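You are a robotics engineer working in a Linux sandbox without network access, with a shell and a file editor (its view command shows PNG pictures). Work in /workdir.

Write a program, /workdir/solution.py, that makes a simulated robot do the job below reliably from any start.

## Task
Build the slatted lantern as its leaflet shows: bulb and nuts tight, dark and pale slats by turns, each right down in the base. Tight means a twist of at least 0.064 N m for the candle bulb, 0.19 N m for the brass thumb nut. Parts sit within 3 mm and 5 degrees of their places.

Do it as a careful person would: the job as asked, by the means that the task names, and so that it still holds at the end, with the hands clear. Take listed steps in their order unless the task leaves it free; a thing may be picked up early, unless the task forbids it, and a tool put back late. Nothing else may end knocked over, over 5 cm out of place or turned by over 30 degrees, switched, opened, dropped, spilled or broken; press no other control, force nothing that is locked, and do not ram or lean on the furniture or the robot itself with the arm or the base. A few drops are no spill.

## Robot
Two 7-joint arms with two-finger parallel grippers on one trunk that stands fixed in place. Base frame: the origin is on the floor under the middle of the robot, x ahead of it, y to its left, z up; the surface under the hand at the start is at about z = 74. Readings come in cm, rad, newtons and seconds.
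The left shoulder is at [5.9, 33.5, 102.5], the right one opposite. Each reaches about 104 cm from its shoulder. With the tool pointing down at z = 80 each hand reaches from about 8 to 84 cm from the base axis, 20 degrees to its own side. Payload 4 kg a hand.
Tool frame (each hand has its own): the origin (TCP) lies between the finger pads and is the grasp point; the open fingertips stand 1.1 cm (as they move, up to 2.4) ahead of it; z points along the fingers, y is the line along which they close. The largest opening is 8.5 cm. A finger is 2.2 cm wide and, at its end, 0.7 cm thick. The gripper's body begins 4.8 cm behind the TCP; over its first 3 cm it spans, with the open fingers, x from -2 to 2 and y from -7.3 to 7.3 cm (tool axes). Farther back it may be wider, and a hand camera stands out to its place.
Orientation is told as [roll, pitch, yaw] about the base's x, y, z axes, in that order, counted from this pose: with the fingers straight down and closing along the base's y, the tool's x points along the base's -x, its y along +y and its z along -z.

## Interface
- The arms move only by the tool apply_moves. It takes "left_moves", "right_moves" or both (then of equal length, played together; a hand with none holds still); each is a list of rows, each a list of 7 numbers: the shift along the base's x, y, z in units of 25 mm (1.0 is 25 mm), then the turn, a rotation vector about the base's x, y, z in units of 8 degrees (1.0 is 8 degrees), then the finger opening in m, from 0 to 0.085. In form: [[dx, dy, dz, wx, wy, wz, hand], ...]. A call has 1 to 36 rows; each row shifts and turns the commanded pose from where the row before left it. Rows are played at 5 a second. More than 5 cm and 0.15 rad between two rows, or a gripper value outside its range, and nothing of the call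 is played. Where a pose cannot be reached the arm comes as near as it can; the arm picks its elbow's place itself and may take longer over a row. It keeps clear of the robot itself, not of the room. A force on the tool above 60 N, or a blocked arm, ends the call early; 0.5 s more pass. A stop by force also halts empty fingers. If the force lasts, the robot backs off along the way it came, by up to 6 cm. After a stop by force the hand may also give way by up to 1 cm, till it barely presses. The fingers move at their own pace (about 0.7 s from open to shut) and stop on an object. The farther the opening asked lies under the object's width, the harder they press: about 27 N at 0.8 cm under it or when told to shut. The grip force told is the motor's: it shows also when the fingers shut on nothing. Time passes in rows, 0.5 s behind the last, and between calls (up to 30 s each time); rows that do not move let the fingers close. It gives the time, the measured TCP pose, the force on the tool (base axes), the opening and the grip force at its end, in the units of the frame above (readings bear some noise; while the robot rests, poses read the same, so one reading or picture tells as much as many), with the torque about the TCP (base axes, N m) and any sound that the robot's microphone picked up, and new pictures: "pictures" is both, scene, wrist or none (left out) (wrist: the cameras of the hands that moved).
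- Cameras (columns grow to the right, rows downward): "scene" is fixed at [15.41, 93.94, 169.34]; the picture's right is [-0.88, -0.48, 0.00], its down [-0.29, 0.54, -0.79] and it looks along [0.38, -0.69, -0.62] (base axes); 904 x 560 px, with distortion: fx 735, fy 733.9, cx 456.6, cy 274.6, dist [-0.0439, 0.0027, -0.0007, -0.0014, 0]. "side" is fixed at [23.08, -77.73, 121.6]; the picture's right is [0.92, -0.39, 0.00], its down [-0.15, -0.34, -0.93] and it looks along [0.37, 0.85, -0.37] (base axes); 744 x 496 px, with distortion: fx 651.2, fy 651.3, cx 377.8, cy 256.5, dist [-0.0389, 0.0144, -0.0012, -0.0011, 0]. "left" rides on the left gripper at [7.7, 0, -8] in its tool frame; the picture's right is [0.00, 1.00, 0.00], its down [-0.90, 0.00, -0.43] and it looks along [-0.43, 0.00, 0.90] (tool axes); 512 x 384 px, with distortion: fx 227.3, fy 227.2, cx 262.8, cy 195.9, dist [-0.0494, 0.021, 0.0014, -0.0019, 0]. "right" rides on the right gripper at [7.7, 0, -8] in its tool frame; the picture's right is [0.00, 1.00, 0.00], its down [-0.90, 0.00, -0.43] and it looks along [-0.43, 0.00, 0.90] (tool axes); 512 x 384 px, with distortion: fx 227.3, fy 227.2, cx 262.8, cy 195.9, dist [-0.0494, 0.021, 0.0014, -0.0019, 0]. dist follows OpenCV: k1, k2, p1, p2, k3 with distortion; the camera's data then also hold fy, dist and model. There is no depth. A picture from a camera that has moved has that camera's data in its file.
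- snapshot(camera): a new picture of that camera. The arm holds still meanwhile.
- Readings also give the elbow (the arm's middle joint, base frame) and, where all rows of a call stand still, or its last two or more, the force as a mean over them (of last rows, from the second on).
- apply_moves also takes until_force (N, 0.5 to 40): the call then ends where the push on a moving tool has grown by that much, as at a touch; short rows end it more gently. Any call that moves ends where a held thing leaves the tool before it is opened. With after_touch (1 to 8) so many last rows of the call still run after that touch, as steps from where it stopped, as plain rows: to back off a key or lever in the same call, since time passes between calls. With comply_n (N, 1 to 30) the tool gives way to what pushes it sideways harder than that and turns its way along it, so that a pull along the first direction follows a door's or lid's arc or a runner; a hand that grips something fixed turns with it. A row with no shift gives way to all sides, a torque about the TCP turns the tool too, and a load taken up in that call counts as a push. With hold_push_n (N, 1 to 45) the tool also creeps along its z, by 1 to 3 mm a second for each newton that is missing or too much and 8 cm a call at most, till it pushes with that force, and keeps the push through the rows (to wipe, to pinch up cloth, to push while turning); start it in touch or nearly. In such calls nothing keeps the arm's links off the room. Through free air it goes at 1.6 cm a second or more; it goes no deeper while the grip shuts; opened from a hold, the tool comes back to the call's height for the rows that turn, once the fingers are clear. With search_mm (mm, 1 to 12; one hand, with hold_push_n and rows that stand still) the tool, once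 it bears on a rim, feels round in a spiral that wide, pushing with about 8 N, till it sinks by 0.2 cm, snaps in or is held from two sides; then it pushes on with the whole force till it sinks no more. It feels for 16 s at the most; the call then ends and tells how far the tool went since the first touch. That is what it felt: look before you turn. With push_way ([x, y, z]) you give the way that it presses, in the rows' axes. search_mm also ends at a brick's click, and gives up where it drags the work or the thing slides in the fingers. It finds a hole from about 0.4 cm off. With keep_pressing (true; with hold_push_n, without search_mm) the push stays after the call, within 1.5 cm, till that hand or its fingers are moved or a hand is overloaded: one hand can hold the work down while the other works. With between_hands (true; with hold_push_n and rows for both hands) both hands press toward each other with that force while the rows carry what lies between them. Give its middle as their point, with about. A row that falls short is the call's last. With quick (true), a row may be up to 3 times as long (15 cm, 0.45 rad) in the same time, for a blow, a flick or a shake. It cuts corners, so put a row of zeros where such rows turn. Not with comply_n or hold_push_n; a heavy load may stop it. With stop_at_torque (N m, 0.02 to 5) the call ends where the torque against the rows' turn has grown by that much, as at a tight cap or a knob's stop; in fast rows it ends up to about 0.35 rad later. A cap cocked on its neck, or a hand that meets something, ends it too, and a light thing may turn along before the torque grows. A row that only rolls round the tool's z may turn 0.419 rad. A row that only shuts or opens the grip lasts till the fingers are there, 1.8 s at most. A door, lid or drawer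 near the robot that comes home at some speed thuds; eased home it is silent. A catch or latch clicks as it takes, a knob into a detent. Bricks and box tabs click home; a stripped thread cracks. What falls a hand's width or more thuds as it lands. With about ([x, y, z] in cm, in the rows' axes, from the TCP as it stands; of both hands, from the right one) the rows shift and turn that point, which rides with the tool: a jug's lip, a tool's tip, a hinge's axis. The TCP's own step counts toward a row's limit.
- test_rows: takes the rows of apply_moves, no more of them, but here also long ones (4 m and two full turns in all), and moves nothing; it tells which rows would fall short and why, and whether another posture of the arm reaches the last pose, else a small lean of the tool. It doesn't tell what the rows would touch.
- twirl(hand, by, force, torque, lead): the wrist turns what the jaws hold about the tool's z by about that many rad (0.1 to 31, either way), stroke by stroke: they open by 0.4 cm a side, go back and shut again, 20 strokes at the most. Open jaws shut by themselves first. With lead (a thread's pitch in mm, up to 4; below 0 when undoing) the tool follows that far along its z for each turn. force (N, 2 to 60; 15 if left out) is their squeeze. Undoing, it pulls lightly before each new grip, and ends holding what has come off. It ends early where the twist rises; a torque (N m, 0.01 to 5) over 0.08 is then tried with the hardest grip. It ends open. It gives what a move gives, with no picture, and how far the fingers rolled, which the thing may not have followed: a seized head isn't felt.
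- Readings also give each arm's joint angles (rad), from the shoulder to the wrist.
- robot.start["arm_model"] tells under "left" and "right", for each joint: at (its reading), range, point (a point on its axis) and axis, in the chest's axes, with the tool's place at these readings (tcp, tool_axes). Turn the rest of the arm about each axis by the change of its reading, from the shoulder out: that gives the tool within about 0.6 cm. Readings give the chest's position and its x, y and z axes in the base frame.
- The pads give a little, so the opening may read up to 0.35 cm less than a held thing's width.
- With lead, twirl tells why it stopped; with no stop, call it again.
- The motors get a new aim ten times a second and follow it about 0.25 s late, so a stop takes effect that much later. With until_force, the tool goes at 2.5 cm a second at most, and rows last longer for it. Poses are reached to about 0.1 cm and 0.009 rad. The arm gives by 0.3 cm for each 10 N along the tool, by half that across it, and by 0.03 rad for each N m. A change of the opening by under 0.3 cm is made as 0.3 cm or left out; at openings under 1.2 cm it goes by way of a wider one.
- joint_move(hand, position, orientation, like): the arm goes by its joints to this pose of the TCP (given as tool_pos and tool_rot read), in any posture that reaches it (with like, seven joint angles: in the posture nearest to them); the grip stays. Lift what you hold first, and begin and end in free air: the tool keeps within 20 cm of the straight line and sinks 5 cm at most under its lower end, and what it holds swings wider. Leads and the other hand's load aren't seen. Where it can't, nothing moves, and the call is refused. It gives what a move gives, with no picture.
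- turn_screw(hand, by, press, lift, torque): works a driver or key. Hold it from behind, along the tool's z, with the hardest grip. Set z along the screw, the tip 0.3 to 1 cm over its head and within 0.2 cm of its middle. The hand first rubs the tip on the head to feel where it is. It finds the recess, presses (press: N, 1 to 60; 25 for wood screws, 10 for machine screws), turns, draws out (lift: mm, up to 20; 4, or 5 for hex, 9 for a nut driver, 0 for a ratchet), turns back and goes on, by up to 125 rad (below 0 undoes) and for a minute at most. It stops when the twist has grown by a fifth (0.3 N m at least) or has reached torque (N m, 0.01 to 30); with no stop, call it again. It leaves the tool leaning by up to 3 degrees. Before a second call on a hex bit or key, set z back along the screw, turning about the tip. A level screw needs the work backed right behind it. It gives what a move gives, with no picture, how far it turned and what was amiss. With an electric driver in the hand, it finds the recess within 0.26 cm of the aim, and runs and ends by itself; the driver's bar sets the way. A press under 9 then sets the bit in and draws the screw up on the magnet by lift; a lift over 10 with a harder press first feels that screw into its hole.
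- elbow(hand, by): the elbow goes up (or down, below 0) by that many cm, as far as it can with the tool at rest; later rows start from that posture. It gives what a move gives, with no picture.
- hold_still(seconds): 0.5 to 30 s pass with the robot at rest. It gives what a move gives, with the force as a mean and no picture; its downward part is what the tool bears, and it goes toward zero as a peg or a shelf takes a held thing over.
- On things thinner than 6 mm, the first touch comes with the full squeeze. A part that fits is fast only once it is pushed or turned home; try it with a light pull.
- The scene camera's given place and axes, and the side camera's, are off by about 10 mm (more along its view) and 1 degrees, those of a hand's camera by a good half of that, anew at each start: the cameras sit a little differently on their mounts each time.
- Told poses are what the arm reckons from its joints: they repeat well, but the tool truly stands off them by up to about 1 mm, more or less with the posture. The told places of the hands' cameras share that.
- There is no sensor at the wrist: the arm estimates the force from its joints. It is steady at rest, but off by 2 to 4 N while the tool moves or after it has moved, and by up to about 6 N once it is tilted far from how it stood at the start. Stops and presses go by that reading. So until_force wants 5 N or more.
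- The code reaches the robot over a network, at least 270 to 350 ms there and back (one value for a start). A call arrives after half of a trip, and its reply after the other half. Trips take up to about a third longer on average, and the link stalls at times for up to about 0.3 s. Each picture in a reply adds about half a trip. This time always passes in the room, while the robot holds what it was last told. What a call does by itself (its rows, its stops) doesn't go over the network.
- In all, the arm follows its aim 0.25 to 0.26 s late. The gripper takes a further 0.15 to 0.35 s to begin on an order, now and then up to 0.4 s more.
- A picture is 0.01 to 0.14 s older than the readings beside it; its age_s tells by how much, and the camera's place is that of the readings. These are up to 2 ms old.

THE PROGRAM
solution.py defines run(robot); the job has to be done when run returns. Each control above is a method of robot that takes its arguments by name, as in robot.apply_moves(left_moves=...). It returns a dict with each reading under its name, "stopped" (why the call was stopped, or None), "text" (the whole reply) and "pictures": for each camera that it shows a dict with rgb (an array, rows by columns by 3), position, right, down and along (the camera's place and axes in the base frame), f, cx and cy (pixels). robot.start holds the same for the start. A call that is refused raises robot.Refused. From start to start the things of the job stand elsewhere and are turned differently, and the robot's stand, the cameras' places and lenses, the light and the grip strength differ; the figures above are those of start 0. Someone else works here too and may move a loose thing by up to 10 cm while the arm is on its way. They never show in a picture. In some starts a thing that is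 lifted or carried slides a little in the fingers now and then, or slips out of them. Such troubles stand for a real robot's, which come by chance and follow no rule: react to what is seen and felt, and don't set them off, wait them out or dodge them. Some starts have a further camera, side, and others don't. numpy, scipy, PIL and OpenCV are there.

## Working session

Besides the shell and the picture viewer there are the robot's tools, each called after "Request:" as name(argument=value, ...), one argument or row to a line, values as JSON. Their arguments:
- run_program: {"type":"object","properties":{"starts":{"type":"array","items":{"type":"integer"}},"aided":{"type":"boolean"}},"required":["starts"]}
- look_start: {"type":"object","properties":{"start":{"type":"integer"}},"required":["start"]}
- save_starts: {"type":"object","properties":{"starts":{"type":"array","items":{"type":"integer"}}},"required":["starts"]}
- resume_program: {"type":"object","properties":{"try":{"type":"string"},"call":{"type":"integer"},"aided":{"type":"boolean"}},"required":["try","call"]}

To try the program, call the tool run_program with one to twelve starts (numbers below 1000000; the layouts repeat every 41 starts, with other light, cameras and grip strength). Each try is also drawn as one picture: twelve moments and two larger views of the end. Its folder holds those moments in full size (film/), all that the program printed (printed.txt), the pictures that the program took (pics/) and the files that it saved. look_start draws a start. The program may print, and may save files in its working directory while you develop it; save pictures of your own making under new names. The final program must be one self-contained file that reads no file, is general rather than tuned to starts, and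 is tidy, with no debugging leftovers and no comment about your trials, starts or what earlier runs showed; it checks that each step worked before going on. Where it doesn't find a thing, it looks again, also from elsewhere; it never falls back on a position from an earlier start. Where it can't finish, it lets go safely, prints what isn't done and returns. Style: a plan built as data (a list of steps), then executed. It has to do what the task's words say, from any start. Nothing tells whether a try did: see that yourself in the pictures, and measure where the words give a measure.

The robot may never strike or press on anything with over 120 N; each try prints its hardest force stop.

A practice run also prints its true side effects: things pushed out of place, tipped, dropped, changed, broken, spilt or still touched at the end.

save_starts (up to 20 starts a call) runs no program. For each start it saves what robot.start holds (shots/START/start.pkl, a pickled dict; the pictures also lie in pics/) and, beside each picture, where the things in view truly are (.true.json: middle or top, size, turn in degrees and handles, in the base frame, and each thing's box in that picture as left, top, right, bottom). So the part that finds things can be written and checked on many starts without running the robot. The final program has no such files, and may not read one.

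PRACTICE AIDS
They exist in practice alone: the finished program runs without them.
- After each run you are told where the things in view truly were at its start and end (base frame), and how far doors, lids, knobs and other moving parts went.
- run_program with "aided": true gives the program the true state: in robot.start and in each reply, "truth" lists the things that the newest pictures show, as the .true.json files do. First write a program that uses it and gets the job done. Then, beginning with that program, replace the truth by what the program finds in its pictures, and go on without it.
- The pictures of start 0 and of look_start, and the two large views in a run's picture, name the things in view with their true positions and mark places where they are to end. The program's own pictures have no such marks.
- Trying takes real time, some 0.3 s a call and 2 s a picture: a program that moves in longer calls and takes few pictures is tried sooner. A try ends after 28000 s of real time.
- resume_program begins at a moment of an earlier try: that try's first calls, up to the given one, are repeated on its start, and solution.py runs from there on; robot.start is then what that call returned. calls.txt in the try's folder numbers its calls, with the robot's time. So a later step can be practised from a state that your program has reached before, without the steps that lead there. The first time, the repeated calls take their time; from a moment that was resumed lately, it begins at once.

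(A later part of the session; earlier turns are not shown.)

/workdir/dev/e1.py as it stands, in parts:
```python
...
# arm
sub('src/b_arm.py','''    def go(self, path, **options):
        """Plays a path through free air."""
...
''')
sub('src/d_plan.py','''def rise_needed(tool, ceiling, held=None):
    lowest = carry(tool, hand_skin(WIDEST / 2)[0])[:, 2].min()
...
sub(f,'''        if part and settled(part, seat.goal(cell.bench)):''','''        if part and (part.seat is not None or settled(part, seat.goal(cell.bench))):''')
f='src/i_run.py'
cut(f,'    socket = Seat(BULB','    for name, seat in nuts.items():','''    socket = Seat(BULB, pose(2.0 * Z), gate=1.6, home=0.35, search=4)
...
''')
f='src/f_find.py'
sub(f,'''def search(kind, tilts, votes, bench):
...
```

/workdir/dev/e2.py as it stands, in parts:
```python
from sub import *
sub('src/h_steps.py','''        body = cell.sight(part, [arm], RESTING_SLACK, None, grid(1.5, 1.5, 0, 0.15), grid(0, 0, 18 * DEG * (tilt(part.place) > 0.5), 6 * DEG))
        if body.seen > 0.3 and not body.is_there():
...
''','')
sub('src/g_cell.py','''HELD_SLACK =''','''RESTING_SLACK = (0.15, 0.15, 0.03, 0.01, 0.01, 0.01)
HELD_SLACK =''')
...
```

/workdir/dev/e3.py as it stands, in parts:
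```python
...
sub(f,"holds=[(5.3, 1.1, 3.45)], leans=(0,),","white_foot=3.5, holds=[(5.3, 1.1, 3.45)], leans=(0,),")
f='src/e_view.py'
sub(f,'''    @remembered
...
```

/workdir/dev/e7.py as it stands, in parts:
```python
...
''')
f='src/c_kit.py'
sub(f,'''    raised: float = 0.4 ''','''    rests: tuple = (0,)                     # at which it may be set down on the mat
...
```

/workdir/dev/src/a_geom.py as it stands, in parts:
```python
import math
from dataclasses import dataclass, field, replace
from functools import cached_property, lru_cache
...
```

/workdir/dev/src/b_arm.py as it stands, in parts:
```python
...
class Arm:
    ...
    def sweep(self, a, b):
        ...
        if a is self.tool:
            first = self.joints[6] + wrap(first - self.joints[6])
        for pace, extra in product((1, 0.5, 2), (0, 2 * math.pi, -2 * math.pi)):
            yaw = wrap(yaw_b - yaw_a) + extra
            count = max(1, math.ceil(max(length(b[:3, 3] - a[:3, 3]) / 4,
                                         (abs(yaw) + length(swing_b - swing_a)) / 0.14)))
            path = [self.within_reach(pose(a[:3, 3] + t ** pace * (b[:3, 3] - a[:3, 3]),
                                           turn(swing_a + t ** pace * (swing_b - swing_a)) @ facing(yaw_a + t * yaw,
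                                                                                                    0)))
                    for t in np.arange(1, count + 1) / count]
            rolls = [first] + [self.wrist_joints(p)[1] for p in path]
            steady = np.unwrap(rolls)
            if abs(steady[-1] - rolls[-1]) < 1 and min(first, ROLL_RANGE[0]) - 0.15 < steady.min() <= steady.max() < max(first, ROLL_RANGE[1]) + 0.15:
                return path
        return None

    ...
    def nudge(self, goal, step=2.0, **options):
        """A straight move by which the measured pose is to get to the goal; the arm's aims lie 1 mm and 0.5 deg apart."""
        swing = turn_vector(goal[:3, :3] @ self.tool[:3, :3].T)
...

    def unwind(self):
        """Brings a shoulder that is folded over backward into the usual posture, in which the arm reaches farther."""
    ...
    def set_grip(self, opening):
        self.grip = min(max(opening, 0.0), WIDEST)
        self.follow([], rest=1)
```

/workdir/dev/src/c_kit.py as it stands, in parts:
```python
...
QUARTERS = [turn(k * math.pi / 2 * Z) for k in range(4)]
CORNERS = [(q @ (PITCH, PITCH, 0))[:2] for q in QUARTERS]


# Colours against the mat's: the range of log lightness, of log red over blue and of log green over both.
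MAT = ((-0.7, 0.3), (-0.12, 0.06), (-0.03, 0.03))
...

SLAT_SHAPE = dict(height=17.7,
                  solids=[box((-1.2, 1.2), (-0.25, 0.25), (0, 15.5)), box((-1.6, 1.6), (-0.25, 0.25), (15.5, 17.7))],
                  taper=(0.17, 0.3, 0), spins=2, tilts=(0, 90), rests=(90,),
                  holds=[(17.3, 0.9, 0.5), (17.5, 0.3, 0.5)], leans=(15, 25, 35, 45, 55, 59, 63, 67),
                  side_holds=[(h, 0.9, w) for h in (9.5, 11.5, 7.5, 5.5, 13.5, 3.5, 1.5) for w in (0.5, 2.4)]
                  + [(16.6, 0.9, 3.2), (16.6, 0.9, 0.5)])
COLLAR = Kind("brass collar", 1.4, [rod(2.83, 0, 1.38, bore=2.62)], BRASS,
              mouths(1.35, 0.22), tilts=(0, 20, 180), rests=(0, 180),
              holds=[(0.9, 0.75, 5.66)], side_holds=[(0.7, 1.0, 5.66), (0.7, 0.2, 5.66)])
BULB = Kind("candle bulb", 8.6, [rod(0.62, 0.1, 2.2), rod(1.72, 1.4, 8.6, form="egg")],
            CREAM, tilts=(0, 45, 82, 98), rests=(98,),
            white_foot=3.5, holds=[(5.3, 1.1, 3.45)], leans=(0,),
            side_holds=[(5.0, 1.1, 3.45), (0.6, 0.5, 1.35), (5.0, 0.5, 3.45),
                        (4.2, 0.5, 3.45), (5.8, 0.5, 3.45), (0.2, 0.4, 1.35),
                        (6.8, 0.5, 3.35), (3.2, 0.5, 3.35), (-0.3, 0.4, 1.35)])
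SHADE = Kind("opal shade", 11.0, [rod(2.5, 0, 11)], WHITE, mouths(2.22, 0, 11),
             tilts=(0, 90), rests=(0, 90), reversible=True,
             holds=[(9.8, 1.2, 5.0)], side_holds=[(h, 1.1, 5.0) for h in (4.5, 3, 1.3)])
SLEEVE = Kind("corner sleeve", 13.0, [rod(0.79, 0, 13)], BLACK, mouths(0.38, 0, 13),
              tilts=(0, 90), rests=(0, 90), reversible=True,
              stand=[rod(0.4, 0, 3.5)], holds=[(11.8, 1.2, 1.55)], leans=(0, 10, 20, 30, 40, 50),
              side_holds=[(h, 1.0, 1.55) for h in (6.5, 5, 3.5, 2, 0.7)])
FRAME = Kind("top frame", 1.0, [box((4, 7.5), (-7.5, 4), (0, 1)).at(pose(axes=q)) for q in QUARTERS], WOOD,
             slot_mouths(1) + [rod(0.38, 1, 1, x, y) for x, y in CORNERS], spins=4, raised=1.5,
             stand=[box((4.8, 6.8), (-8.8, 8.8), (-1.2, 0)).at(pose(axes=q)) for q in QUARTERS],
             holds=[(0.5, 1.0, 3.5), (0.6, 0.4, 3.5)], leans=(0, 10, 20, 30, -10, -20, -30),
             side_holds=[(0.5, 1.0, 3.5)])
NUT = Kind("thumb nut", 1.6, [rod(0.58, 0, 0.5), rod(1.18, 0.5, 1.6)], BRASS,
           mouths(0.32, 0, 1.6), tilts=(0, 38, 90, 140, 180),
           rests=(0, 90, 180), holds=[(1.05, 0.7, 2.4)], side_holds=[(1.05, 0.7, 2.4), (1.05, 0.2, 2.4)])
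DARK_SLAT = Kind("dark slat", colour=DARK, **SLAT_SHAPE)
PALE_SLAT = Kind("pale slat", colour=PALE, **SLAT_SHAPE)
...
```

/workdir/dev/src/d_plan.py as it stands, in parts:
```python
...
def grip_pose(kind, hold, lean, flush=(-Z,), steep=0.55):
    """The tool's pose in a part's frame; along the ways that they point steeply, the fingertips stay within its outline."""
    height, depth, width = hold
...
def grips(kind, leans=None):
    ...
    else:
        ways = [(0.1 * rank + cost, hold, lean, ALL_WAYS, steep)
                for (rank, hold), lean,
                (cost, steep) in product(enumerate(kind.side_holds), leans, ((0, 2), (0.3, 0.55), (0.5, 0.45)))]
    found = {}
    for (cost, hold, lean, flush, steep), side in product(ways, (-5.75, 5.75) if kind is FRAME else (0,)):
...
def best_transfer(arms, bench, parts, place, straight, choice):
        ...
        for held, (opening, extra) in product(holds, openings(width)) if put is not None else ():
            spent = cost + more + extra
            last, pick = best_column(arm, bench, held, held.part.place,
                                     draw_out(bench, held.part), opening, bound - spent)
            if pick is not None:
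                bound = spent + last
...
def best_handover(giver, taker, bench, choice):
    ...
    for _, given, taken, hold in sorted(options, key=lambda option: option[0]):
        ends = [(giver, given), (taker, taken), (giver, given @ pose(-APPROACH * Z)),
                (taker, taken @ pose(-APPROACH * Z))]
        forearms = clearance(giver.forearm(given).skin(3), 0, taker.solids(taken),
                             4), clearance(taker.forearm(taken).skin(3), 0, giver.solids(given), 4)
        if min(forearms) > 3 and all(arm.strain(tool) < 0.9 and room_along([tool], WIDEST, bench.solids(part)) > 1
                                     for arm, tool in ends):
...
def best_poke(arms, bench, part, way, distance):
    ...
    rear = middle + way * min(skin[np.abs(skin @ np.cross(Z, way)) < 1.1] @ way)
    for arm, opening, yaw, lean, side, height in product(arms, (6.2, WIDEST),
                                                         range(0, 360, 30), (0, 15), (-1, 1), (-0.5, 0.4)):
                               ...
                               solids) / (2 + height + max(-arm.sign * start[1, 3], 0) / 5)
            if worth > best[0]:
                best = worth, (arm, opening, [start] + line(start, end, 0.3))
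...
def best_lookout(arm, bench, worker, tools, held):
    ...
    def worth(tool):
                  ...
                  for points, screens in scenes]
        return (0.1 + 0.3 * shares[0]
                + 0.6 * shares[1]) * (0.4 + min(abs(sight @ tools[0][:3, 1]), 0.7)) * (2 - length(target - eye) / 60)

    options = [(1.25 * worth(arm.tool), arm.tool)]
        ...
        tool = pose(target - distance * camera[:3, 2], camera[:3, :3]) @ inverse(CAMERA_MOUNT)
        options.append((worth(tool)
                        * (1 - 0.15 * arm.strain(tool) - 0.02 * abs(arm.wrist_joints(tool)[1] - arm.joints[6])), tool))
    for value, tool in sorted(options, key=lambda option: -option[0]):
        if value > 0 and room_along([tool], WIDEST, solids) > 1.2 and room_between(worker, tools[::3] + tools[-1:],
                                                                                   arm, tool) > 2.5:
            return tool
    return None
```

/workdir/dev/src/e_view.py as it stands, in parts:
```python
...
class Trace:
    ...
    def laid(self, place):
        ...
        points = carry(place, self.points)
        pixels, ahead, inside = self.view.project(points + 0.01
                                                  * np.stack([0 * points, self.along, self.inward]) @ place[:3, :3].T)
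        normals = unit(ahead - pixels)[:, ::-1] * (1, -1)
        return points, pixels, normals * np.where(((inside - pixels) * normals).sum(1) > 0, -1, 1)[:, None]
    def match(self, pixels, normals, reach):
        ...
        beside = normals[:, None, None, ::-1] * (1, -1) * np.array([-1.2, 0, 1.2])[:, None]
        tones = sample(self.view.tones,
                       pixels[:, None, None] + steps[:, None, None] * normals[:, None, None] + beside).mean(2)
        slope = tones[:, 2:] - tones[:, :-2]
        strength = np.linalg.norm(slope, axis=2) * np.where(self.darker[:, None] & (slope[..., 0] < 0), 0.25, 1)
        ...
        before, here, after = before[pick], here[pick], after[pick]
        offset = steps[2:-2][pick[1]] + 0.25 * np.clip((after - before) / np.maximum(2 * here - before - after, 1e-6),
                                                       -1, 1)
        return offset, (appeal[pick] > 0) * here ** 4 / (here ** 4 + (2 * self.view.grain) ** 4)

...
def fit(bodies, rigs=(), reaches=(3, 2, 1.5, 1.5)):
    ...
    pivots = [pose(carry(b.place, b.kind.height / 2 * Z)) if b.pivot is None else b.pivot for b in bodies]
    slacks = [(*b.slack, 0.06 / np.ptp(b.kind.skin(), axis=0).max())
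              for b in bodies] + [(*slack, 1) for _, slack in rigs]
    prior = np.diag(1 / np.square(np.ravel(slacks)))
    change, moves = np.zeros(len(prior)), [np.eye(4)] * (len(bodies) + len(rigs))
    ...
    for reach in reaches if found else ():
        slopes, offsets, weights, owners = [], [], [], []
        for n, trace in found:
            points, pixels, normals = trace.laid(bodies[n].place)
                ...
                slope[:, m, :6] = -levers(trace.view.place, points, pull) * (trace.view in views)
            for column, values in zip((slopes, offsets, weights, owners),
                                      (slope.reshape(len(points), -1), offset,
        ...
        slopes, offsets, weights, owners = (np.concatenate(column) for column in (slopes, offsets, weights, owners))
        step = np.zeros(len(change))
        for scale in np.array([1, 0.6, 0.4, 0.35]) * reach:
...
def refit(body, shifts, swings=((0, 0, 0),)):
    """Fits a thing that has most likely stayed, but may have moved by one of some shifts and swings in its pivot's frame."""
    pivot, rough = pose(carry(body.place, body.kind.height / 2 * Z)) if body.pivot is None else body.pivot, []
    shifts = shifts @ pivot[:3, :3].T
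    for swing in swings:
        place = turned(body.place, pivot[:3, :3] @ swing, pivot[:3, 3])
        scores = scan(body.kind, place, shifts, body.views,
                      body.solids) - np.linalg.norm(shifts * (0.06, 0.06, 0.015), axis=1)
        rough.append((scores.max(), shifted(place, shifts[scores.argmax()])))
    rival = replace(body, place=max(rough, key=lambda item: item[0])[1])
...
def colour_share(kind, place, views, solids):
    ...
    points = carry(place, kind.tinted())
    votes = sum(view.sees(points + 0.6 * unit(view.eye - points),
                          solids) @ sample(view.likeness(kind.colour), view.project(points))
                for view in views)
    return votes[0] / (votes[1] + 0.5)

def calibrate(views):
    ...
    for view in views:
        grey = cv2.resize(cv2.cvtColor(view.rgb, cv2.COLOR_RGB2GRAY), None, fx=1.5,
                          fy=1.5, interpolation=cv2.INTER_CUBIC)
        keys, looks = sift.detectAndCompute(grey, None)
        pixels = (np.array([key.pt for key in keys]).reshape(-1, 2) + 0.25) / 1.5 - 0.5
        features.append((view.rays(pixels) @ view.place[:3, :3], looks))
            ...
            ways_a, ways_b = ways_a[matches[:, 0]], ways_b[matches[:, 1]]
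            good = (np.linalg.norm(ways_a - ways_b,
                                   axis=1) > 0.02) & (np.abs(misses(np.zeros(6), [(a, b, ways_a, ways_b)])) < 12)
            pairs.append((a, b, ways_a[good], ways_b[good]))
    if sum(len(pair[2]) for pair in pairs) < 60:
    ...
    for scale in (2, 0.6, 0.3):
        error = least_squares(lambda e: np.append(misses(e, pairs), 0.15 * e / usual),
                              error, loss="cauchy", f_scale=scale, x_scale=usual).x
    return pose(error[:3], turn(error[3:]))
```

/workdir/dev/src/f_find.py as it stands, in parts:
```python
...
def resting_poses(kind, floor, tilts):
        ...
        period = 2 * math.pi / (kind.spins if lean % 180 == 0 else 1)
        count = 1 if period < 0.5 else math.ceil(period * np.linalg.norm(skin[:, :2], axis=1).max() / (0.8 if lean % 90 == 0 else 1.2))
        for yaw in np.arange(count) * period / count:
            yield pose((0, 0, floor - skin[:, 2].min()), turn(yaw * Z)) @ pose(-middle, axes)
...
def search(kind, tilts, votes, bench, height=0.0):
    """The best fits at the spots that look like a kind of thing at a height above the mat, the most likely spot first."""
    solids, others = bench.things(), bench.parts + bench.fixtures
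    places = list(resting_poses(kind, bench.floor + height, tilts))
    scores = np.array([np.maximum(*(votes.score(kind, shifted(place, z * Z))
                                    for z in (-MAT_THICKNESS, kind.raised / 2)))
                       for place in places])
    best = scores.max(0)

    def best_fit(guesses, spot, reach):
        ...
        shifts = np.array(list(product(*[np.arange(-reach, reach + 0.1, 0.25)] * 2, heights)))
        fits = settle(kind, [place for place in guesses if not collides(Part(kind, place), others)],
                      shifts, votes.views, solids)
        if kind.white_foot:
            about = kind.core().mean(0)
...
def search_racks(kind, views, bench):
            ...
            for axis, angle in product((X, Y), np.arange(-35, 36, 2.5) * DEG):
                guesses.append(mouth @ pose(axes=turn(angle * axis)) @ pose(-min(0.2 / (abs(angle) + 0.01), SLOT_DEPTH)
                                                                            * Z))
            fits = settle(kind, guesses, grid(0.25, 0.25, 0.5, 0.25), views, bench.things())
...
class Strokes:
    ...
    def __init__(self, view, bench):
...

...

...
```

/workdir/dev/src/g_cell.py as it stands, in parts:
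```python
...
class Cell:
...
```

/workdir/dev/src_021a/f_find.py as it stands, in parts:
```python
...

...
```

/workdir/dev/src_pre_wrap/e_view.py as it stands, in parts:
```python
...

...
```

```bash
cd /workdir/dev; cat > ed4.py <<'EOF'
from sub import *
A,B,C,D,E,F,G,H,I=('src/'+n for n in ('a_geom.py','b_arm.py','c_kit.py','d_plan.py','e_view.py','f_find.py','g_cell.py','h_steps.py','i_run.py'))
sub(A,'import math\nfrom dataclasses','''"""Builds the slatted lantern with two arms, in the leaflet's order.

Both hand cameras sweep the table, and the known shapes of the kit are fitted to the edges in their pictures.
Each part is then picked up, lined up by sight while the idle hand watches, lowered by touch and checked in its
place. The bulb and the nuts are turned till they bear a measured twist. After any trouble the hands get clear,
the table is surveyed anew and the step is tried again.

The plan is the list of steps in make_plan; run executes it.
"""

import math
from dataclasses''')
# ---- b_arm
cut(B,'''            path = [self.within_reach(pose(a[:3, 3] + t ** pace''','''                return path
        return None''','''            path = [self.within_reach(pose(a[:3, 3] + t ** pace * (b[:3, 3] - a[:3, 3]),
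                                           turn(swing_a + t ** pace * (swing_b - swing_a))
                                           @ facing(yaw_a + t * yaw, 0)))
                    for t in np.arange(1, count + 1) / count]
            rolls = [first] + [self.wrist_joints(p)[1] for p in path]
            steady = np.unwrap(rolls)
            if abs(steady[-1] - rolls[-1]) < 1 and least < steady.min() and steady.max() < most:
''')
sub(B,'''            first = self.joints[6] + wrap(first - self.joints[6])
''','''            first = self.joints[6] + wrap(first - self.joints[6])
        least, most = min(first, ROLL_RANGE[0]) - 0.15, max(first, ROLL_RANGE[1]) + 0.15
''')
cut(B,'''        """A straight move by which the measured pose''','''    def unwind''','''        """A straight move that gets the measured pose to the goal; the arm's aims lie 1 mm and 0.5 degrees apart."""
        swing = turn_vector(goal[:3, :3] @ self.tool[:3, :3].T)
        axes = turn(swing * (np.abs(swing) > 0.33 * DEG)) @ self.aim[:3, :3]
        position = self.aim[:3, 3] + np.round(goal[:3, 3] - self.tool[:3, 3], 1)
        return self.follow(line(self.aim, pose(position, axes), step), **options)

''')
sub(B,'''        self.follow([], rest=1)
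''','''        self.follow([], rest=1)

''')
# ---- c_kit
sub(C,'''for q in QUARTERS]


# Colours''','''for q in QUARTERS]

# Colours''')
cut(C,'SLAT_SHAPE = dict(','DARK_SLAT = Kind','''SLAT_SHAPE = dict(height=17.7,
                  solids=[box((-1.2, 1.2), (-0.25, 0.25), (0, 15.5)), box((-1.6, 1.6), (-0.25, 0.25), (15.5, 17.7))],
                  taper=(0.17, 0.3, 0), spins=2, tilts=(0, 90), rests=(90,),
                  holds=[(17.3, 0.9, 0.5), (17.5, 0.3, 0.5)], leans=(15, 25, 35, 45, 55, 59, 63, 67),
                  side_holds=[(h, 0.9, w) for h in (9.5, 11.5, 7.5, 5.5, 13.5, 3.5, 1.5) for w in (0.5, 2.4)]
                  + [(16.6, 0.9, 3.2), (16.6, 0.9, 0.5)])
COLLAR = Kind("brass collar", 1.4, [rod(2.83, 0, 1.38, bore=2.62)], BRASS, mouths(1.35, 0.22),
              tilts=(0, 20, 180), rests=(0, 180),
              holds=[(0.9, 0.75, 5.66)], side_holds=[(0.7, 1.0, 5.66), (0.7, 0.2, 5.66)])
BULB = Kind("candle bulb", 8.6, [rod(0.62, 0.1, 2.2), rod(1.72, 1.4, 8.6, form="egg")], CREAM,
            tilts=(0, 45, 82, 98), rests=(98,), white_foot=3.5,
            holds=[(5.3, 1.1, 3.45)], leans=(0,),
            side_holds=[(5.0, 1.1, 3.45), (0.6, 0.5, 1.35), (5.0, 0.5, 3.45), (4.2, 0.5, 3.45), (5.8, 0.5, 3.45),
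                        (0.2, 0.4, 1.35), (6.8, 0.5, 3.35), (3.2, 0.5, 3.35), (-0.3, 0.4, 1.35)])
SHADE = Kind("opal shade", 11.0, [rod(2.5, 0, 11)], WHITE, mouths(2.22, 0, 11),
             tilts=(0, 90), rests=(0, 90), reversible=True,
             holds=[(9.8, 1.2, 5.0)], side_holds=[(h, 1.1, 5.0) for h in (4.5, 3, 1.3)])
SLEEVE = Kind("corner sleeve", 13.0, [rod(0.79, 0, 13)], BLACK, mouths(0.38, 0, 13),
              tilts=(0, 90), rests=(0, 90), reversible=True, stand=[rod(0.4, 0, 3.5)],
              holds=[(11.8, 1.2, 1.55)], leans=(0, 10, 20, 30, 40, 50),
              side_holds=[(h, 1.0, 1.55) for h in (6.5, 5, 3.5, 2, 0.7)])
FRAME = Kind("top frame", 1.0, [box((4, 7.5), (-7.5, 4), (0, 1)).at(pose(axes=q)) for q in QUARTERS], WOOD,
             slot_mouths(1) + [rod(0.38, 1, 1, x, y) for x, y in CORNERS], spins=4, raised=1.5,
             stand=[box((4.8, 6.8), (-8.8, 8.8), (-1.2, 0)).at(pose(axes=q)) for q in QUARTERS],
             holds=[(0.5, 1.0, 3.5), (0.6, 0.4, 3.5)], leans=(0, 10, 20, 30, -10, -20, -30),
             side_holds=[(0.5, 1.0, 3.5)])
NUT = Kind("thumb nut", 1.6, [rod(0.58, 0, 0.5), rod(1.18, 0.5, 1.6)], BRASS, mouths(0.32, 0, 1.6),
           tilts=(0, 38, 90, 140, 180), rests=(0, 90, 180),
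           holds=[(1.05, 0.7, 2.4)], side_holds=[(1.05, 0.7, 2.4), (1.05, 0.2, 2.4)])
''')
# ---- d_plan
sub(D,'''"""The tool's pose in a part's frame; along the ways that they point steeply, the fingertips stay within its outline."""''',
 '''"""The tool's pose in a part's frame. Along the flush ways, steep fingers do not stand out beyond the part."""''')
sub(D,'''        ways = [(0.1 * rank + cost, hold, lean, ALL_WAYS, steep)
                for (rank, hold), lean,
                (cost, steep) in product(enumerate(kind.side_holds), leans, ((0, 2), (0.3, 0.55), (0.5, 0.45)))]
''','''        shallower = (0, 2), (0.3, 0.55), (0.5, 0.45)
        ways = [(0.1 * rank + cost, hold, lean, ALL_WAYS, steep)
                for (rank, hold), lean, (cost, steep) in product(enumerate(kind.side_holds), leans, shallower)]
''')
sub(D,'''            spent = cost + more + extra
            last, pick = best_column(arm, bench, held, held.part.place,
                                     draw_out(bench, held.part), opening, bound - spent)
''','''            spent, part = cost + more + extra, held.part
            last, pick = best_column(arm, bench, held, part.place, draw_out(bench, part), opening, bound - spent)
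''')
sub(D,'''        ends = [(giver, given), (taker, taken), (giver, given @ pose(-APPROACH * Z)),
                (taker, taken @ pose(-APPROACH * Z))]
        forearms = clearance(giver.forearm(given).skin(3), 0, taker.solids(taken),
                             4), clearance(taker.forearm(taken).skin(3), 0, giver.solids(given), 4)
''','''        ends = [(giver, given), (taker, taken),
                (giver, given @ pose(-APPROACH * Z)), (taker, taken @ pose(-APPROACH * Z))]
        forearms = (clearance(giver.forearm(given).skin(3), 0, taker.solids(taken), 4),
                    clearance(taker.forearm(taken).skin(3), 0, giver.solids(given), 4))
''')
cut(D,'''    for arm, opening, yaw, lean, side, height in product(arms, (6.2''','''            if worth > best[0]:''','''    choices = product(arms, (6.2, WIDEST), range(0, 360, 30), (0, 15), (-1, 1), (-0.5, 0.4))
    for arm, opening, yaw, lean, side, height in choices:
        axes = facing(yaw * DEG, lean * DEG)
        tip = np.array([*(rear - 1.9 * way)[:2], max(middle[2] + height, bench.floor + 0.3)])
        start = pose(tip + axes @ (0, side * (opening / 2 + 0.35), -fingertip(opening)), axes)
        end = shifted(start, (distance + 1.0) * way)
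        if (max(arm.strain(start), arm.strain(end)) < 0.9
                and room_along([start], opening, solids + part.solids(), cap=0.1) > 0.05):
            rises = [p for foot in (start, end) for p in column(arm, foot, 1.0, rise_needed(foot, bench.ceiling()))]
            room = room_along(line(start, end, 1.0) + rises, opening, solids)
            worth = room / (2 + height + max(-arm.sign * start[1, 3], 0) / 5)
''')
sub(D,'''        return (0.1 + 0.3 * shares[0]
                + 0.6 * shares[1]) * (0.4 + min(abs(sight @ tools[0][:3, 1]), 0.7)) * (2 - length(target - eye) / 60)
''','''        across = 0.4 + min(abs(sight @ tools[0][:3, 1]), 0.7)
        return (0.1 + 0.3 * shares[0] + 0.6 * shares[1]) * across * (2 - length(target - eye) / 60)
''')
sub(D,'''        options.append((worth(tool)
                        * (1 - 0.15 * arm.strain(tool) - 0.02 * abs(arm.wrist_joints(tool)[1] - arm.joints[6])), tool))
''','''        ease = 1 - 0.15 * arm.strain(tool) - 0.02 * abs(arm.wrist_joints(tool)[1] - arm.joints[6])
        options.append((worth(tool) * ease, tool))
''')
sub(D,'''        if value > 0 and room_along([tool], WIDEST, solids) > 1.2 and room_between(worker, tools[::3] + tools[-1:],
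                                                                                   arm, tool) > 2.5:
''','''        if (value > 0 and room_along([tool], WIDEST, solids) > 1.2
                and room_between(worker, tools[::3] + tools[-1:], arm, tool) > 2.5):
''')
# ---- e_view
sub(E,'''        pixels, ahead, inside = self.view.project(points + 0.01
                                                  * np.stack([0 * points, self.along, self.inward]) @ place[:3, :3].T)
''','''        probes = 0.01 * np.stack([0 * points, self.along, self.inward]) @ place[:3, :3].T
        pixels, ahead, inside = self.view.project(points + probes)
''')
sub(E,'''        tones = sample(self.view.tones,
                       pixels[:, None, None] + steps[:, None, None] * normals[:, None, None] + beside).mean(2)
''','''        probes = pixels[:, None, None] + steps[:, None, None] * normals[:, None, None] + beside
        tones = sample(self.view.tones, probes).mean(2)
''')
sub(E,'''        offset = steps[2:-2][pick[1]] + 0.25 * np.clip((after - before) / np.maximum(2 * here - before - after, 1e-6),
                                                       -1, 1)
''','''        between = np.clip((after - before) / np.maximum(2 * here - before - after, 1e-6), -1, 1)
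        offset = steps[2:-2][pick[1]] + 0.25 * between
''')
sub(E,'''    slacks = [(*b.slack, 0.06 / np.ptp(b.kind.skin(), axis=0).max())
              for b in bodies] + [(*slack, 1) for _, slack in rigs]
''','''    slacks = [(*b.slack, 0.06 / np.ptp(b.kind.skin(), axis=0).max()) for b in bodies]
    slacks += [(*slack, 1) for _, slack in rigs]
''')
sub(E,'''        slopes, offsets, weights, owners = [], [], [], []
''','''        terms = []
''')
cut(E,'''            for column, values in zip((slopes''','''        step = np.zeros(len(change))''','''            terms.append((slope.reshape(len(points), -1), offset, sure * trace.weight, np.full(len(points), n)))
        slopes, offsets, weights, owners = (np.concatenate(values) for values in zip(*terms))
''')
sub(E,'''"""Fits a thing that has most likely stayed, but may have moved by one of some shifts and swings in its pivot's frame."""''',
 '''"""Fits a thing that has most likely stayed, but may have moved by some shift and swing in its pivot's frame."""''')
sub(E,'''        scores = scan(body.kind, place, shifts, body.views,
                      body.solids) - np.linalg.norm(shifts * (0.06, 0.06, 0.015), axis=1)
''','''        scores = scan(body.kind, place, shifts, body.views, body.solids) - doubt
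''')
sub(E,'''    shifts = shifts @ pivot[:3, :3].T
''','''    shifts = shifts @ pivot[:3, :3].T
    doubt = np.linalg.norm(shifts * (0.06, 0.06, 0.015), axis=1)
''')
sub(E,'''    votes = sum(view.sees(points + 0.6 * unit(view.eye - points),
                          solids) @ sample(view.likeness(kind.colour), view.project(points))
                for view in views)
''','''    votes = sum(view.sees(points + 0.6 * unit(view.eye - points), solids)
                @ sample(view.likeness(kind.colour), view.project(points)) for view in views)
''')
sub(E,'''        grey = cv2.resize(cv2.cvtColor(view.rgb, cv2.COLOR_RGB2GRAY), None, fx=1.5,
                          fy=1.5, interpolation=cv2.INTER_CUBIC)
        keys, looks = sift.detectAndCompute(grey, None)
''','''        grey = cv2.cvtColor(view.rgb, cv2.COLOR_RGB2GRAY)
        keys, looks = sift.detectAndCompute(cv2.resize(grey, None, fx=1.5, fy=1.5, interpolation=cv2.INTER_CUBIC), None)
''')
sub(E,'''            good = (np.linalg.norm(ways_a - ways_b,
                                   axis=1) > 0.02) & (np.abs(misses(np.zeros(6), [(a, b, ways_a, ways_b)])) < 12)
''','''            moved = np.linalg.norm(ways_a - ways_b, axis=1) > 0.02
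            good = moved & (np.abs(misses(np.zeros(6), [(a, b, ways_a, ways_b)])) < 12)
''')
sub(E,'''        error = least_squares(lambda e: np.append(misses(e, pairs), 0.15 * e / usual),
                              error, loss="cauchy", f_scale=scale, x_scale=usual).x
''','''        error = least_squares(lambda e: np.append(misses(e, pairs), 0.15 * e / usual), error,
                              loss="cauchy", f_scale=scale, x_scale=usual).x
''')
# ---- f_find
sub(F,'''        count = 1 if period < 0.5 else math.ceil(period * np.linalg.norm(skin[:, :2], axis=1).max() / (0.8 if lean % 90 == 0 else 1.2))
''','''        arc = period * np.linalg.norm(skin[:, :2], axis=1).max()
        count = 1 if period < 0.5 else math.ceil(arc / (0.8 if lean % 90 == 0 else 1.2))
''')
sub(F,'''"""The best fits at the spots that look like a kind of thing at a height above the mat, the most likely spot first."""''',
 '''"""The best fits at the spots that look like a kind of thing at a height above the mat, the likeliest first."""''')
sub(F,'''    scores = np.array([np.maximum(*(votes.score(kind, shifted(place, z * Z))
                                    for z in (-MAT_THICKNESS, kind.raised / 2)))
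                       for place in places])
''','''    levels = -MAT_THICKNESS, kind.raised / 2
    scores = np.array([np.maximum(*(votes.score(kind, shifted(place, z * Z)) for z in levels)) for place in places])
''')
sub(F,'''        fits = settle(kind, [place for place in guesses if not collides(Part(kind, place), others)],
                      shifts, votes.views, solids)
''','''        guesses = [place for place in guesses if not collides(Part(kind, place), others)]
        fits = settle(kind, guesses, shifts, votes.views, solids)
''')
sub(F,'''                guesses.append(mouth @ pose(axes=turn(angle * axis)) @ pose(-min(0.2 / (abs(angle) + 0.01), SLOT_DEPTH)
                                                                            * Z))
''','''                depth = min(0.2 / (abs(angle) + 0.01), SLOT_DEPTH)
                guesses.append(mouth @ pose(axes=turn(angle * axis)) @ pose(-depth * Z))
''')
sub(F,'''        self.ends = ends[(np.linalg.norm(ends[:, 1] - ends[:, 0], axis=1) > 14) & (sample(unknown,
                                                                                          along).mean(1) > 0.55)]
''','''        long = np.linalg.norm(ends[:, 1] - ends[:, 0], axis=1) > 14
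        self.ends = ends[long & (sample(unknown, along).mean(1) > 0.55)]
''')
sub(F,'''"""The axes of rods with a radius (none for an edge) whose flanks two views show, the best first; a stroke serves only one."""''',
 '''"""The axes of rods whose flanks two views show, the best first. An edge is a rod without a radius."""''')
cut(F,'''    pairs = np.argwhere(np.triu(''','''        way = np.cross(a, b)''','''    crossing = np.abs(normals @ normals.T) < math.cos(15 * DEG)
    pairs = np.argwhere(np.triu(crossing & (eyes[:, None, 1] != eyes[:, 1]))).T
    low, high = np.transpose([*bench.area, (bench.floor - MAT_THICKNESS - 0.3, bench.floor + 22)])
    for sides in set(product((-radius, radius), repeat=2)):
        a, b = normals[pairs]
        level_a, level_b = (normals * eyes).sum(1)[pairs][..., None] + np.reshape(sides, (2, 1, 1))
''')
sub(F,'''        spans = np.sort(((to_eye * way[:, None]).sum(3) - slant
                         * (rays[pairs] * to_eye).sum(3)) / (1.0001 - slant ** 2), 2)
''','''        along = (to_eye * way[:, None]).sum(3) - slant * (rays[pairs] * to_eye).sum(3)
        spans = np.sort(along / (1.0001 - slant ** 2), 2)
''')
sub(F,'''        used = np.abs((rays * plane[:, None]).sum(2)).max(1) * np.linalg.norm(best.mean(0) - eyes,
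                                                                              axis=1) < radius + 0.35
''','''        apart = np.abs((rays * plane[:, None]).sum(2)).max(1) * np.linalg.norm(best.mean(0) - eyes, axis=1)
        used = apart < radius + 0.35
''')
sub(F,'''"""The best fits of a long part that leans or lies on other things, along the straight edges that nothing explains."""''',
 '''"""The best fits of a long part that leans or lies on other things, along edges that nothing else explains."""''')
sub(F,'''    groups = [kind.tilts[1:]] if kind in SLATS else [kind.tilts[:1],
                                                     kind.tilts[1:]] if len(kind.tilts) == 2 else [kind.tilts]
    sources = [islice(search(kind, tilts, votes, bench), 2 * count + 4) for tilts in groups]
    if kind in SLATS:
        sources.insert(0, search_racks(kind, votes.views, bench))
''','''    groups = [(lean,) for lean in kind.tilts] if len(kind.tilts) == 2 else [kind.tilts]
    sources = [islice(search(kind, tilts, votes, bench), 2 * count + 4) for tilts in groups]
    if kind in SLATS:                       # a slat stands only in a rack
        sources[0] = search_racks(kind, votes.views, bench)
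''')
sub(F,'''        rises = [shifted(hint.place, rise * Z) for rise in (0, 1.5)[:1 + (hint.kind in SLATS)]]
        guesses = [turned(place, swing, hint.middle() + 5 * Z) for place in rises
                   for swing in grid(4 * DEG, 4 * DEG, 0, 2 * DEG)]
        fits = [judge(hint.kind, hint.place, views, bench.things(), SMALL_SLACK)]
        seen += distinct(fits + (settle(hint.kind, guesses, grid(0.2, 0.2, 0.2, 0.2), views, bench.things())
                                 if hint.kind in SLATS else []),
                         1, GOOD_MERIT - 0.1)
''','''        fits = [judge(hint.kind, hint.place, views, bench.things(), SMALL_SLACK)]
        if hint.kind in SLATS:              # it may stand askew, on the base instead of in its slot
            guesses = [turned(shifted(hint.place, rise * Z), swing, hint.middle() + 5 * Z)
                       for rise in (0, 1.5) for swing in grid(4 * DEG, 4 * DEG, 0, 2 * DEG)]
            fits += settle(hint.kind, guesses, grid(0.2, 0.2, 0.2, 0.2), views, bench.things())
        seen += distinct(fits, 1, GOOD_MERIT - 0.1)
''')
# ---- g_cell
sub(G,'''        apart = arm.sign * (poses[-1] - other.tool)[1, 3] > -8 and room_between(arm, poses[::3] + poses[-1:],
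                                                                                other, other.tool) > 2
''','''        apart = (arm.sign * (poses[-1] - other.tool)[1, 3] > -8
                 and room_between(arm, poses[::3] + poses[-1:], other, other.tool) > 2)
''')
sub(G,'''"""Sweeps both empty hands' cameras over the table and finds the loose parts; hints are parts that may be there."""''',
 '''"""Sweeps both empty hands over the table and finds the loose parts; hints are parts that may be there."""''')
sub(G,'''"""Measures where a loose part lies. One that does not show has gone, unless a new survey has found it there again."""''',
 '''"""Measures where a loose part lies. One that does not show has gone, unless a survey finds it there again."""''')
sub(G,'''        self.sight(part, self.arms if both
                   else [arm], HELD_SLACK, arm.tool, SLIDES, SWINGS * (2.5 if arm.held.interim and not both else 1))
''','''        swings = SWINGS * (2.5 if arm.held.interim and not both else 1)
        self.sight(part, self.arms if both else [arm], HELD_SLACK, arm.tool, SLIDES, swings)
''')
# ---- h_steps
sub(H,'''        held = arm.held
        tool = None if held.interim else best_column(arm, bench, held, seat.goal(bench),
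                                                     seat.gate, held.width + RELEASE_PLAY, leeway=0.13)[1]
        if tool is None:
            regrip(cell, seat)
            continue
        held.offset = inverse(tool) @ twin(seat.kind, tool @ held.offset, seat.goal(bench))
''','''        held, goal, tool = arm.held, seat.goal(bench), None
        if not held.interim:
            _, tool = best_column(arm, bench, held, goal, seat.gate, held.width + RELEASE_PLAY, leeway=0.13)
        if tool is None:
            regrip(cell, seat)
            continue
        held.offset = inverse(tool) @ twin(seat.kind, tool @ held.offset, goal)
''')
sub(H,'''    near = length(part.middle() - carry(goal, part.kind.height / 2
                                        * Z)) < 0.28 and gap_between(goal, part.place)[1] < 4.5 * DEG
''','''    miss = length(part.middle() - carry(goal, part.kind.height / 2 * Z))
    near = miss < 0.28 and gap_between(goal, part.place)[1] < 4.5 * DEG
''')
sub(H,'''    costs = np.array([[cost + best_column(arm, bench, Hold(part, inverse(grip), width),
                                          stop.goal(bench), stop.gate, width + RELEASE_PLAY)[0]
''','''    costs = np.array([[cost + best_column(arm, bench, Hold(part, inverse(grip), width), stop.goal(bench), stop.gate,
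                                          width + RELEASE_PLAY)[0]
''')
sub(H,'''    if arm is None or angle_between(arm.tool[:3, 2],
                                    -Z) > 3 * DEG or length(arm.tool[:2, 3] - bench.lantern[:2, 3]) > 0.25:
''','''    if (arm is None or angle_between(arm.tool[:3, 2], -Z) > 3 * DEG
            or length(arm.tool[:2, 3] - bench.lantern[:2, 3]) > 0.25):
''')
sub(I,'''            Step("shade into the collar", mount,
                 Seat(SHADE, pose(0.25 * Z), gate=10.2, home=0.35, search=4, guide=COLLAR))]
''','''            Step("shade into the collar", mount, cup)]
''')
sub(I,'''            Step("collar over the socket", mount, Seat(COLLAR, pose(), gate=4.0, home=0.35, search=4, lean=25 * DEG)),
''','''            Step("collar over the socket", mount, collar),
''')
sub(I,'''    socket = Seat(BULB, pose(2.0 * Z), gate=1.6, home=0.35, search=4)
''','''    collar = Seat(COLLAR, pose(), gate=4.0, home=0.35, search=4, lean=25 * DEG)
    bulb = Seat(BULB, pose(2.0 * Z), gate=1.6, home=0.35, search=4)
    shade = Seat(SHADE, pose(0.25 * Z), gate=10.2, home=0.35, search=4, guide=COLLAR)
    frame = Seat(FRAME, pose(FRAME_FOOT * Z), gate=2.4, home=0.35, search=4)
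''')
sub(I,'mount, cup)]','mount, shade)]')
sub(I,'mount, socket)','mount, bulb)')
sub(I,'screw_bulb, socket)','screw_bulb, bulb)')
sub(I,'mount, Seat(FRAME, pose(FRAME_FOOT * Z), gate=2.4, home=0.35, search=4))]','mount, frame)]')
EOF
python ed4.py && ./mk.sh && awk 'length>120{print FILENAME": "FNR": "length}' ../solution.py; python - <<'EOF'
import ast,builtins,re
src=open('/workdir/solution.py').read(); t=ast.parse(src)
defs=set()
for n in t.body:
    if isinstance(n,(ast.FunctionDef,ast.ClassDef)): defs.add(n.name)
    if isinstance(n,ast.ClassDef):
        for m in n.body:
            if isinstance(m,ast.FunctionDef): defs.add(m.name)
    if isinstance(n,ast.Assign):
        for x in ast.walk(n.targets[0]):
            if isinstance(x,ast.Name): defs.add(x.id)
    if isinstance(n,(ast.Import,ast.ImportFrom)):
        for a in n.names: defs.add(a.asname or a.name)
for d in sorted(defs):
    if len(re.findall(r'\b'+d+r'\b',src))<2: print('unused',d)
# undefined globals
import symtable
st=symtable.symtable(src,'s','exec'); top={s.get_name() for s in st.get_symbols() if s.is_assigned() or s.is_imported() or s.is_namespace()}
def walk(tb):
    for s in tb.get_symbols():
        if s.is_global() and s.get_name() not in top and not hasattr(builtins,s.get_name()): print('undefined',tb.get_name(),s.get_name())
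        if tb.get_type()=='function' and s.is_local() and not s.is_referenced() and s.get_name() not in('_','.0','self'):
            if not any(s.get_name() in [x.get_name() for x in c.get_symbols()] for c in tb.get_children()): print('unused local',tb.get_name(),s.get_name())
    for c in tb.get_children(): walk(c)
walk(st)
EOF
grep -n "^$" -c ../solution.py; wc -l ../solution.py; grep -n -B3 "^# ------" ../solution.py | head -80
```

```text
unused local line vector
unused local sweep pace
unused local core bulk
unused local mouths radius
unused local slot_mouths z
unused local things without
unused local all kind
unused local fitted kinds
unused local loose kinds
unused local room_between arm
unused local column arm
unused local column foot
unused local column_cost underside
unused local placing_grips arm
unused local placing_grips bench
unused local placing_grips place
unused local placing_grips straight
unused local best_handover middle
unused local best_stroke solids
unused local best_stroke width
unused local best_stroke grip
unused local best_lookout kind
unused local worth points
unused local traces middle
unused local mat_colour points
unused local score size
unused local inside points
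unused local is_end_for_end solids
unused local is_end_for_end points
unused local search levels
unused local search spots
unused local best_fit about
unused local __init__ detector
unused local slide_along views
unused local slide_along bench
unused local find_astray over_lantern
unused local come_down level
unused local lower way
unused local stopovers others
unused local make_plan sides
406
2458 ../solution.py
19-from scipy.optimize import least_squares
20-from scipy.spatial.transform import Rotation
21-
22:# ----------------------------------------------------------------------------------------------
23-# Poses and solids. Lengths are in cm, angles in rad; a pose is a 4 x 4 matrix.
24:# ----------------------------------------------------------------------------------------------
--
240-    return least
241-
242-
243:# ----------------------------------------------------------------------------------------------
244-# The hand's shape, the arm's reach and its moves
245:# ----------------------------------------------------------------------------------------------
--
477-        self.follow([], rest=1)
478-
479-
480:# ----------------------------------------------------------------------------------------------
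481-# The kit. A part's frame has its origin in the middle of its foot and z along its axis; the
482-# lantern's frame has its origin in the middle of the base's top face.
483:# ----------------------------------------------------------------------------------------------
--
658-        return self.floor + 20.0
659-
660-
661:# ----------------------------------------------------------------------------------------------
662-# Choosing grips and ways
663:# ----------------------------------------------------------------------------------------------
--
1034-    return None
1035-
1036-
1037:# ----------------------------------------------------------------------------------------------
1038-# Pictures, and fitting the known shapes to their edges
1039:# ----------------------------------------------------------------------------------------------
--
1333-    return pose(error[:3], turn(error[3:]))
1334-
1335-
1336:# ----------------------------------------------------------------------------------------------
1337-# Finding things: the pictures vote for a colour over the table, and the edges decide
1338:# ----------------------------------------------------------------------------------------------
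--
1727-        part.place = shifted(part.place, sunk * Z)
1728-
1729-
1730:# ----------------------------------------------------------------------------------------------
1731-# The robot at its bench: getting about with two arms, and looking
1732:# ----------------------------------------------------------------------------------------------
--
1891-        return length(part.place[:3, 3] - thought[:3, 3])
1892-
1893-
1894:# ----------------------------------------------------------------------------------------------
1895-# Taking, placing and tightening
1896:# ----------------------------------------------------------------------------------------------
--
2367-    return borne
2368-
2369-
2370:# ----------------------------------------------------------------------------------------------
2371-# The plan, in the leaflet's order, and its execution
2372:# ----------------------------------------------------------------------------------------------
```

```bash
cd /workdir/dev; cat off.py; cat t65.py | head -40; ls /workdir/runs | tail -12; ls /workdir/runs/028_start111 | grep -v sight | head -60; cat sk.py | head -30
```

```text
import pickle,sys,json,glob,time,os
for f in sorted(glob.glob('/workdir/dev/src/[a-z]_*.py')): exec(compile(open(f).read(),f,'exec'))
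exec(open('/workdir/dev/truthbench.py').read())
from PIL import Image, ImageDraw
np.set_printoptions(precision=2,suppress=True,linewidth=200)
def things(s):
    th={}
    for f in glob.glob(f'/workdir/shots/{s%41}/pics/*.true.json'):
        for t in json.load(open(f))['things']: th[(t['name'],tuple(t['centre']))]=t
    return list(th.values())
def loadview(f,lens=np.eye(4),opening=8.5):
    f=f.replace('.png',''); d=json.load(open(f+'.json')); d['rgb']=np.array(Image.open(f+'.png').convert('RGB'))
    v=View(d,lens); v.name=f; v.opening=opening; rescreen(v); return v
def rescreen(v):
    tool=v.told@inverse(CAMERA_MOUNT); v.screens=[s.at(tool) for s,_ in hand_solids(v.opening)[:14]]
def survey(run):
    out=[];L={}
    for side in ('left','right'):
        V=[loadview(f) for f in sorted(glob.glob(f'/workdir/runs/{run}/pics/*_{side}.png'))[1:8]]
        c=f'/workdir/dev/cache/{run}_{side}.npy'
        if os.path.exists(c): e=np.load(c); e=e if e.ndim==2 else pose(e[:3],turn(e[3:]))
        else: e=calibrate(V); np.save(c,e)
        for v in V: v.place=v.told@e
        for v in V: v.side=side
        out+=V;L[side]=e
    return out,L
def overlay(view,items,zoom=4,pad=12,solids=(),size=None):
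    P=[]
    for kind,place in items:
        t=Trace(kind,place,view,solids)
        if len(t.points): P.append(t.laid(place)[1])
    if not P: return None
    P=np.vstack(P); lo=np.floor(P.min(0)-pad).astype(int); hi=np.ceil(P.max(0)+pad).astype(int)
    if size: zoom=size/(hi-lo).max()
    im=Image.fromarray(view.rgb).crop((*lo,*hi)); im=im.resize((int(im.width*zoom),int(im.height*zoom)),Image.BICUBIC); d=ImageDraw.Draw(im)
    for p in (P-lo+0.5)*zoom: d.rectangle([p[0]-.6,p[1]-.6,p[0]+.6,p[1]+.6],fill=(255,0,0))
    return im
def sheet(ims,out,cols):
    ims=[i for i in ims if i is not None]
    w=max(i.width for i in ims);h=max(i.height for i in ims)
    W=Image.new('RGB',(cols*w,((len(ims)+cols-1)//cols)*h))
    for k,i in enumerate(ims):W.paste(i,((k%cols)*w,(k//cols)*h))
    W.save('/workdir/v/'+out)
def desc(T):
    s,y=swing_and_yaw(T[:3,:3]); return f'{T[:3,3].round(1)} yaw {y/DEG:.0f} lean {length(s)/DEG:.0f}'
RUNS=[f'006_start{s}' for s in (0,6,19,22)]+[f'013_start{s}' for s in (42,43,48,51,52,54,62,66,74,76,80,81)]
def truth_of_run(run):
    return things(int(run.split('start')[1]))
T81=[('brass collar',(51.7,32.1,75.9),0,0),('opal shade',(67.2,20.1,80.7),0,0),('candle bulb',(65.7,-14.3,77.0),71,98)]
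_things=things
def things(s):
    if s%41!=40: return _things(s)
    return [t for t in _things(4) if t['name'] not in [n for n,*_ in T81]]+[dict(name=n,centre=list(c),yaw=y,tilt=t) for n,c,y,t in T81]
def survey2(run):
    V,L=survey(run)
    for W in (V[:7],V[7:]):
        m=mat_colour(W,75)
        for v in W: v.white=m
    return V,L

def vec(T): return np.r_[T[:3,3],turn_vector(T[:3,:3])/DEG]
def survey3(run):
    V,L=survey2(run); M=np.load(f'/workdir/dev/cache/{run}_true.npy')
    for k,v in enumerate(V): v.place=v.told@M[k//7]
    return V
def agree(kind,place,views,solids,reach=3,sig=1.3):
    a=w=0
    for t in traces(kind,place,views,solids):
        _,px,n=t.laid(place); o,s=t.match(px,n,reach); a+=(t.weight*s*np.exp(-(o/sig)**2)).sum(); w+=t.weight.sum()
    return a/(w+1e-6)
def csearch(f,p,steps,rounds=3):
    p=dict(p); best=f(p)
    for r in range(rounds):
        for k in steps:
            for d in (1,-1):
                while True:
                    q=dict(p); q[k]+=d*steps[k]/2**r; v=f(q)
                    if v>best: best,p=v,q
                    else: break
        print({k:round(float(v),3) for k,v in p.items()},round(best,3),flush=True)
    return p
s=open('rs.py').read(); exec(s[:s.index('def prev')])
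for run,n in (('023_start106',78),('023_start220',49),('023_start220',40),('023_start106',68)):
    d=load_sight(run,n); c=d['cell']; arm=c.carrier(); b=c.bench
    for dz in (0,-0.3,-1,-2,-3):
        T=shifted(arm.tool,dz*Z)
        print(run,n,dz,T[:3,3], 'room', round(room_along([T],arm.opening,b.solids(arm.held.part)),2))
023_start101
023_start106
023_start220
023_start96
024_start106
025_start220
026_start106
027_start220
028_start108
028_start111
028_start113
028_start261
calls.txt
film
film.png
log.txt
moves.txt
pics
printed.txt
solution.py
state_00.pkl
state_01.pkl
state_02.pkl
state_03.pkl
state_04.pkl
state_05.pkl
state_06.pkl
state_07.pkl
state_08.pkl
state_09.pkl
state_10.pkl
state_11.pkl
state_12.pkl
state_13.pkl
state_14.pkl
state_15.pkl
state_16.pkl
state_17.pkl
state_18.pkl
state_19.pkl
state_20.pkl
state_21.pkl
state_22.pkl
state_23.pkl
state_24.pkl
state_25.pkl
state_26.pkl
stock_0021.pkl
stock_0175.pkl
stock_0250.pkl
# replay of take_stock
exec(open('/workdir/dev/rs.py').read().split("if __name__")[0])
def load_raw(f,r=None):
    class U(pickle.Unpickler):
        def persistent_load(s,p): return KINDS_[p[1]] if p[0]=='kind' else r
    raw=U(open(f,'rb')).load(); seen={}
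    def mk(o):
        if isinstance(o,dict) and '__cls' in o:
            if id(o) not in seen:
                c=globals()[o['__cls']]; x=seen[id(o)]=c.__new__(c); x.__dict__.update({k:mk(v) for k,v in o.items() if k!='__cls'})
            return seen[id(o)]
        return type(o)(mk(v) for v in o) if type(o) in (list,tuple) else o
    out={k:mk(v) for k,v in raw.items()}; b=out['cell'].bench
    if b is not None and 'stands' not in b.__dict__: b.stands, b.surroundings = b.surroundings[2:], b.surroundings[:2]
    return out
def stock(run,n):
    d=load_raw(f'/workdir/runs/{run}/stock_{n:04d}.pkl'); N=len(d['places']); r=Replay(run,0); fs=r.files[d['pic']-N:d['pic']]
    fs=[f for f in fs if 'left' in f]+[f for f in fs if 'right' in f]; V=[]
    for f,p,s in zip(fs,d['places'],d['screens']):
        v=loadview(f); v.place=p; v.screens=s; v.white=d['cell'].arms['right' in f].white; V.append(v)
    return d['cell'],V,d['hints']
def stocks(run): return sorted(int(f[-8:-4]) for f in glob.glob(f'/workdir/runs/{run}/stock_*.pkl'))
def crops(V,point,half=7,size=200,items=(),solids=()):
    ims=[]
    for v in V:
        c=v.project(np.array([point]))[0]
        if not ((c>0)&(c<v.size)).all(): continue
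        w=half*v.focal[0]/length(v.eye-point); lo=np.round(c-w).astype(int); W=int(2*w); z=size/W
        im=Image.fromarray(v.rgb).crop((*lo,*(lo+W))).resize((size,size),Image.BICUBIC); dr=ImageDraw.Draw(im)
        for kind,place in items:
```

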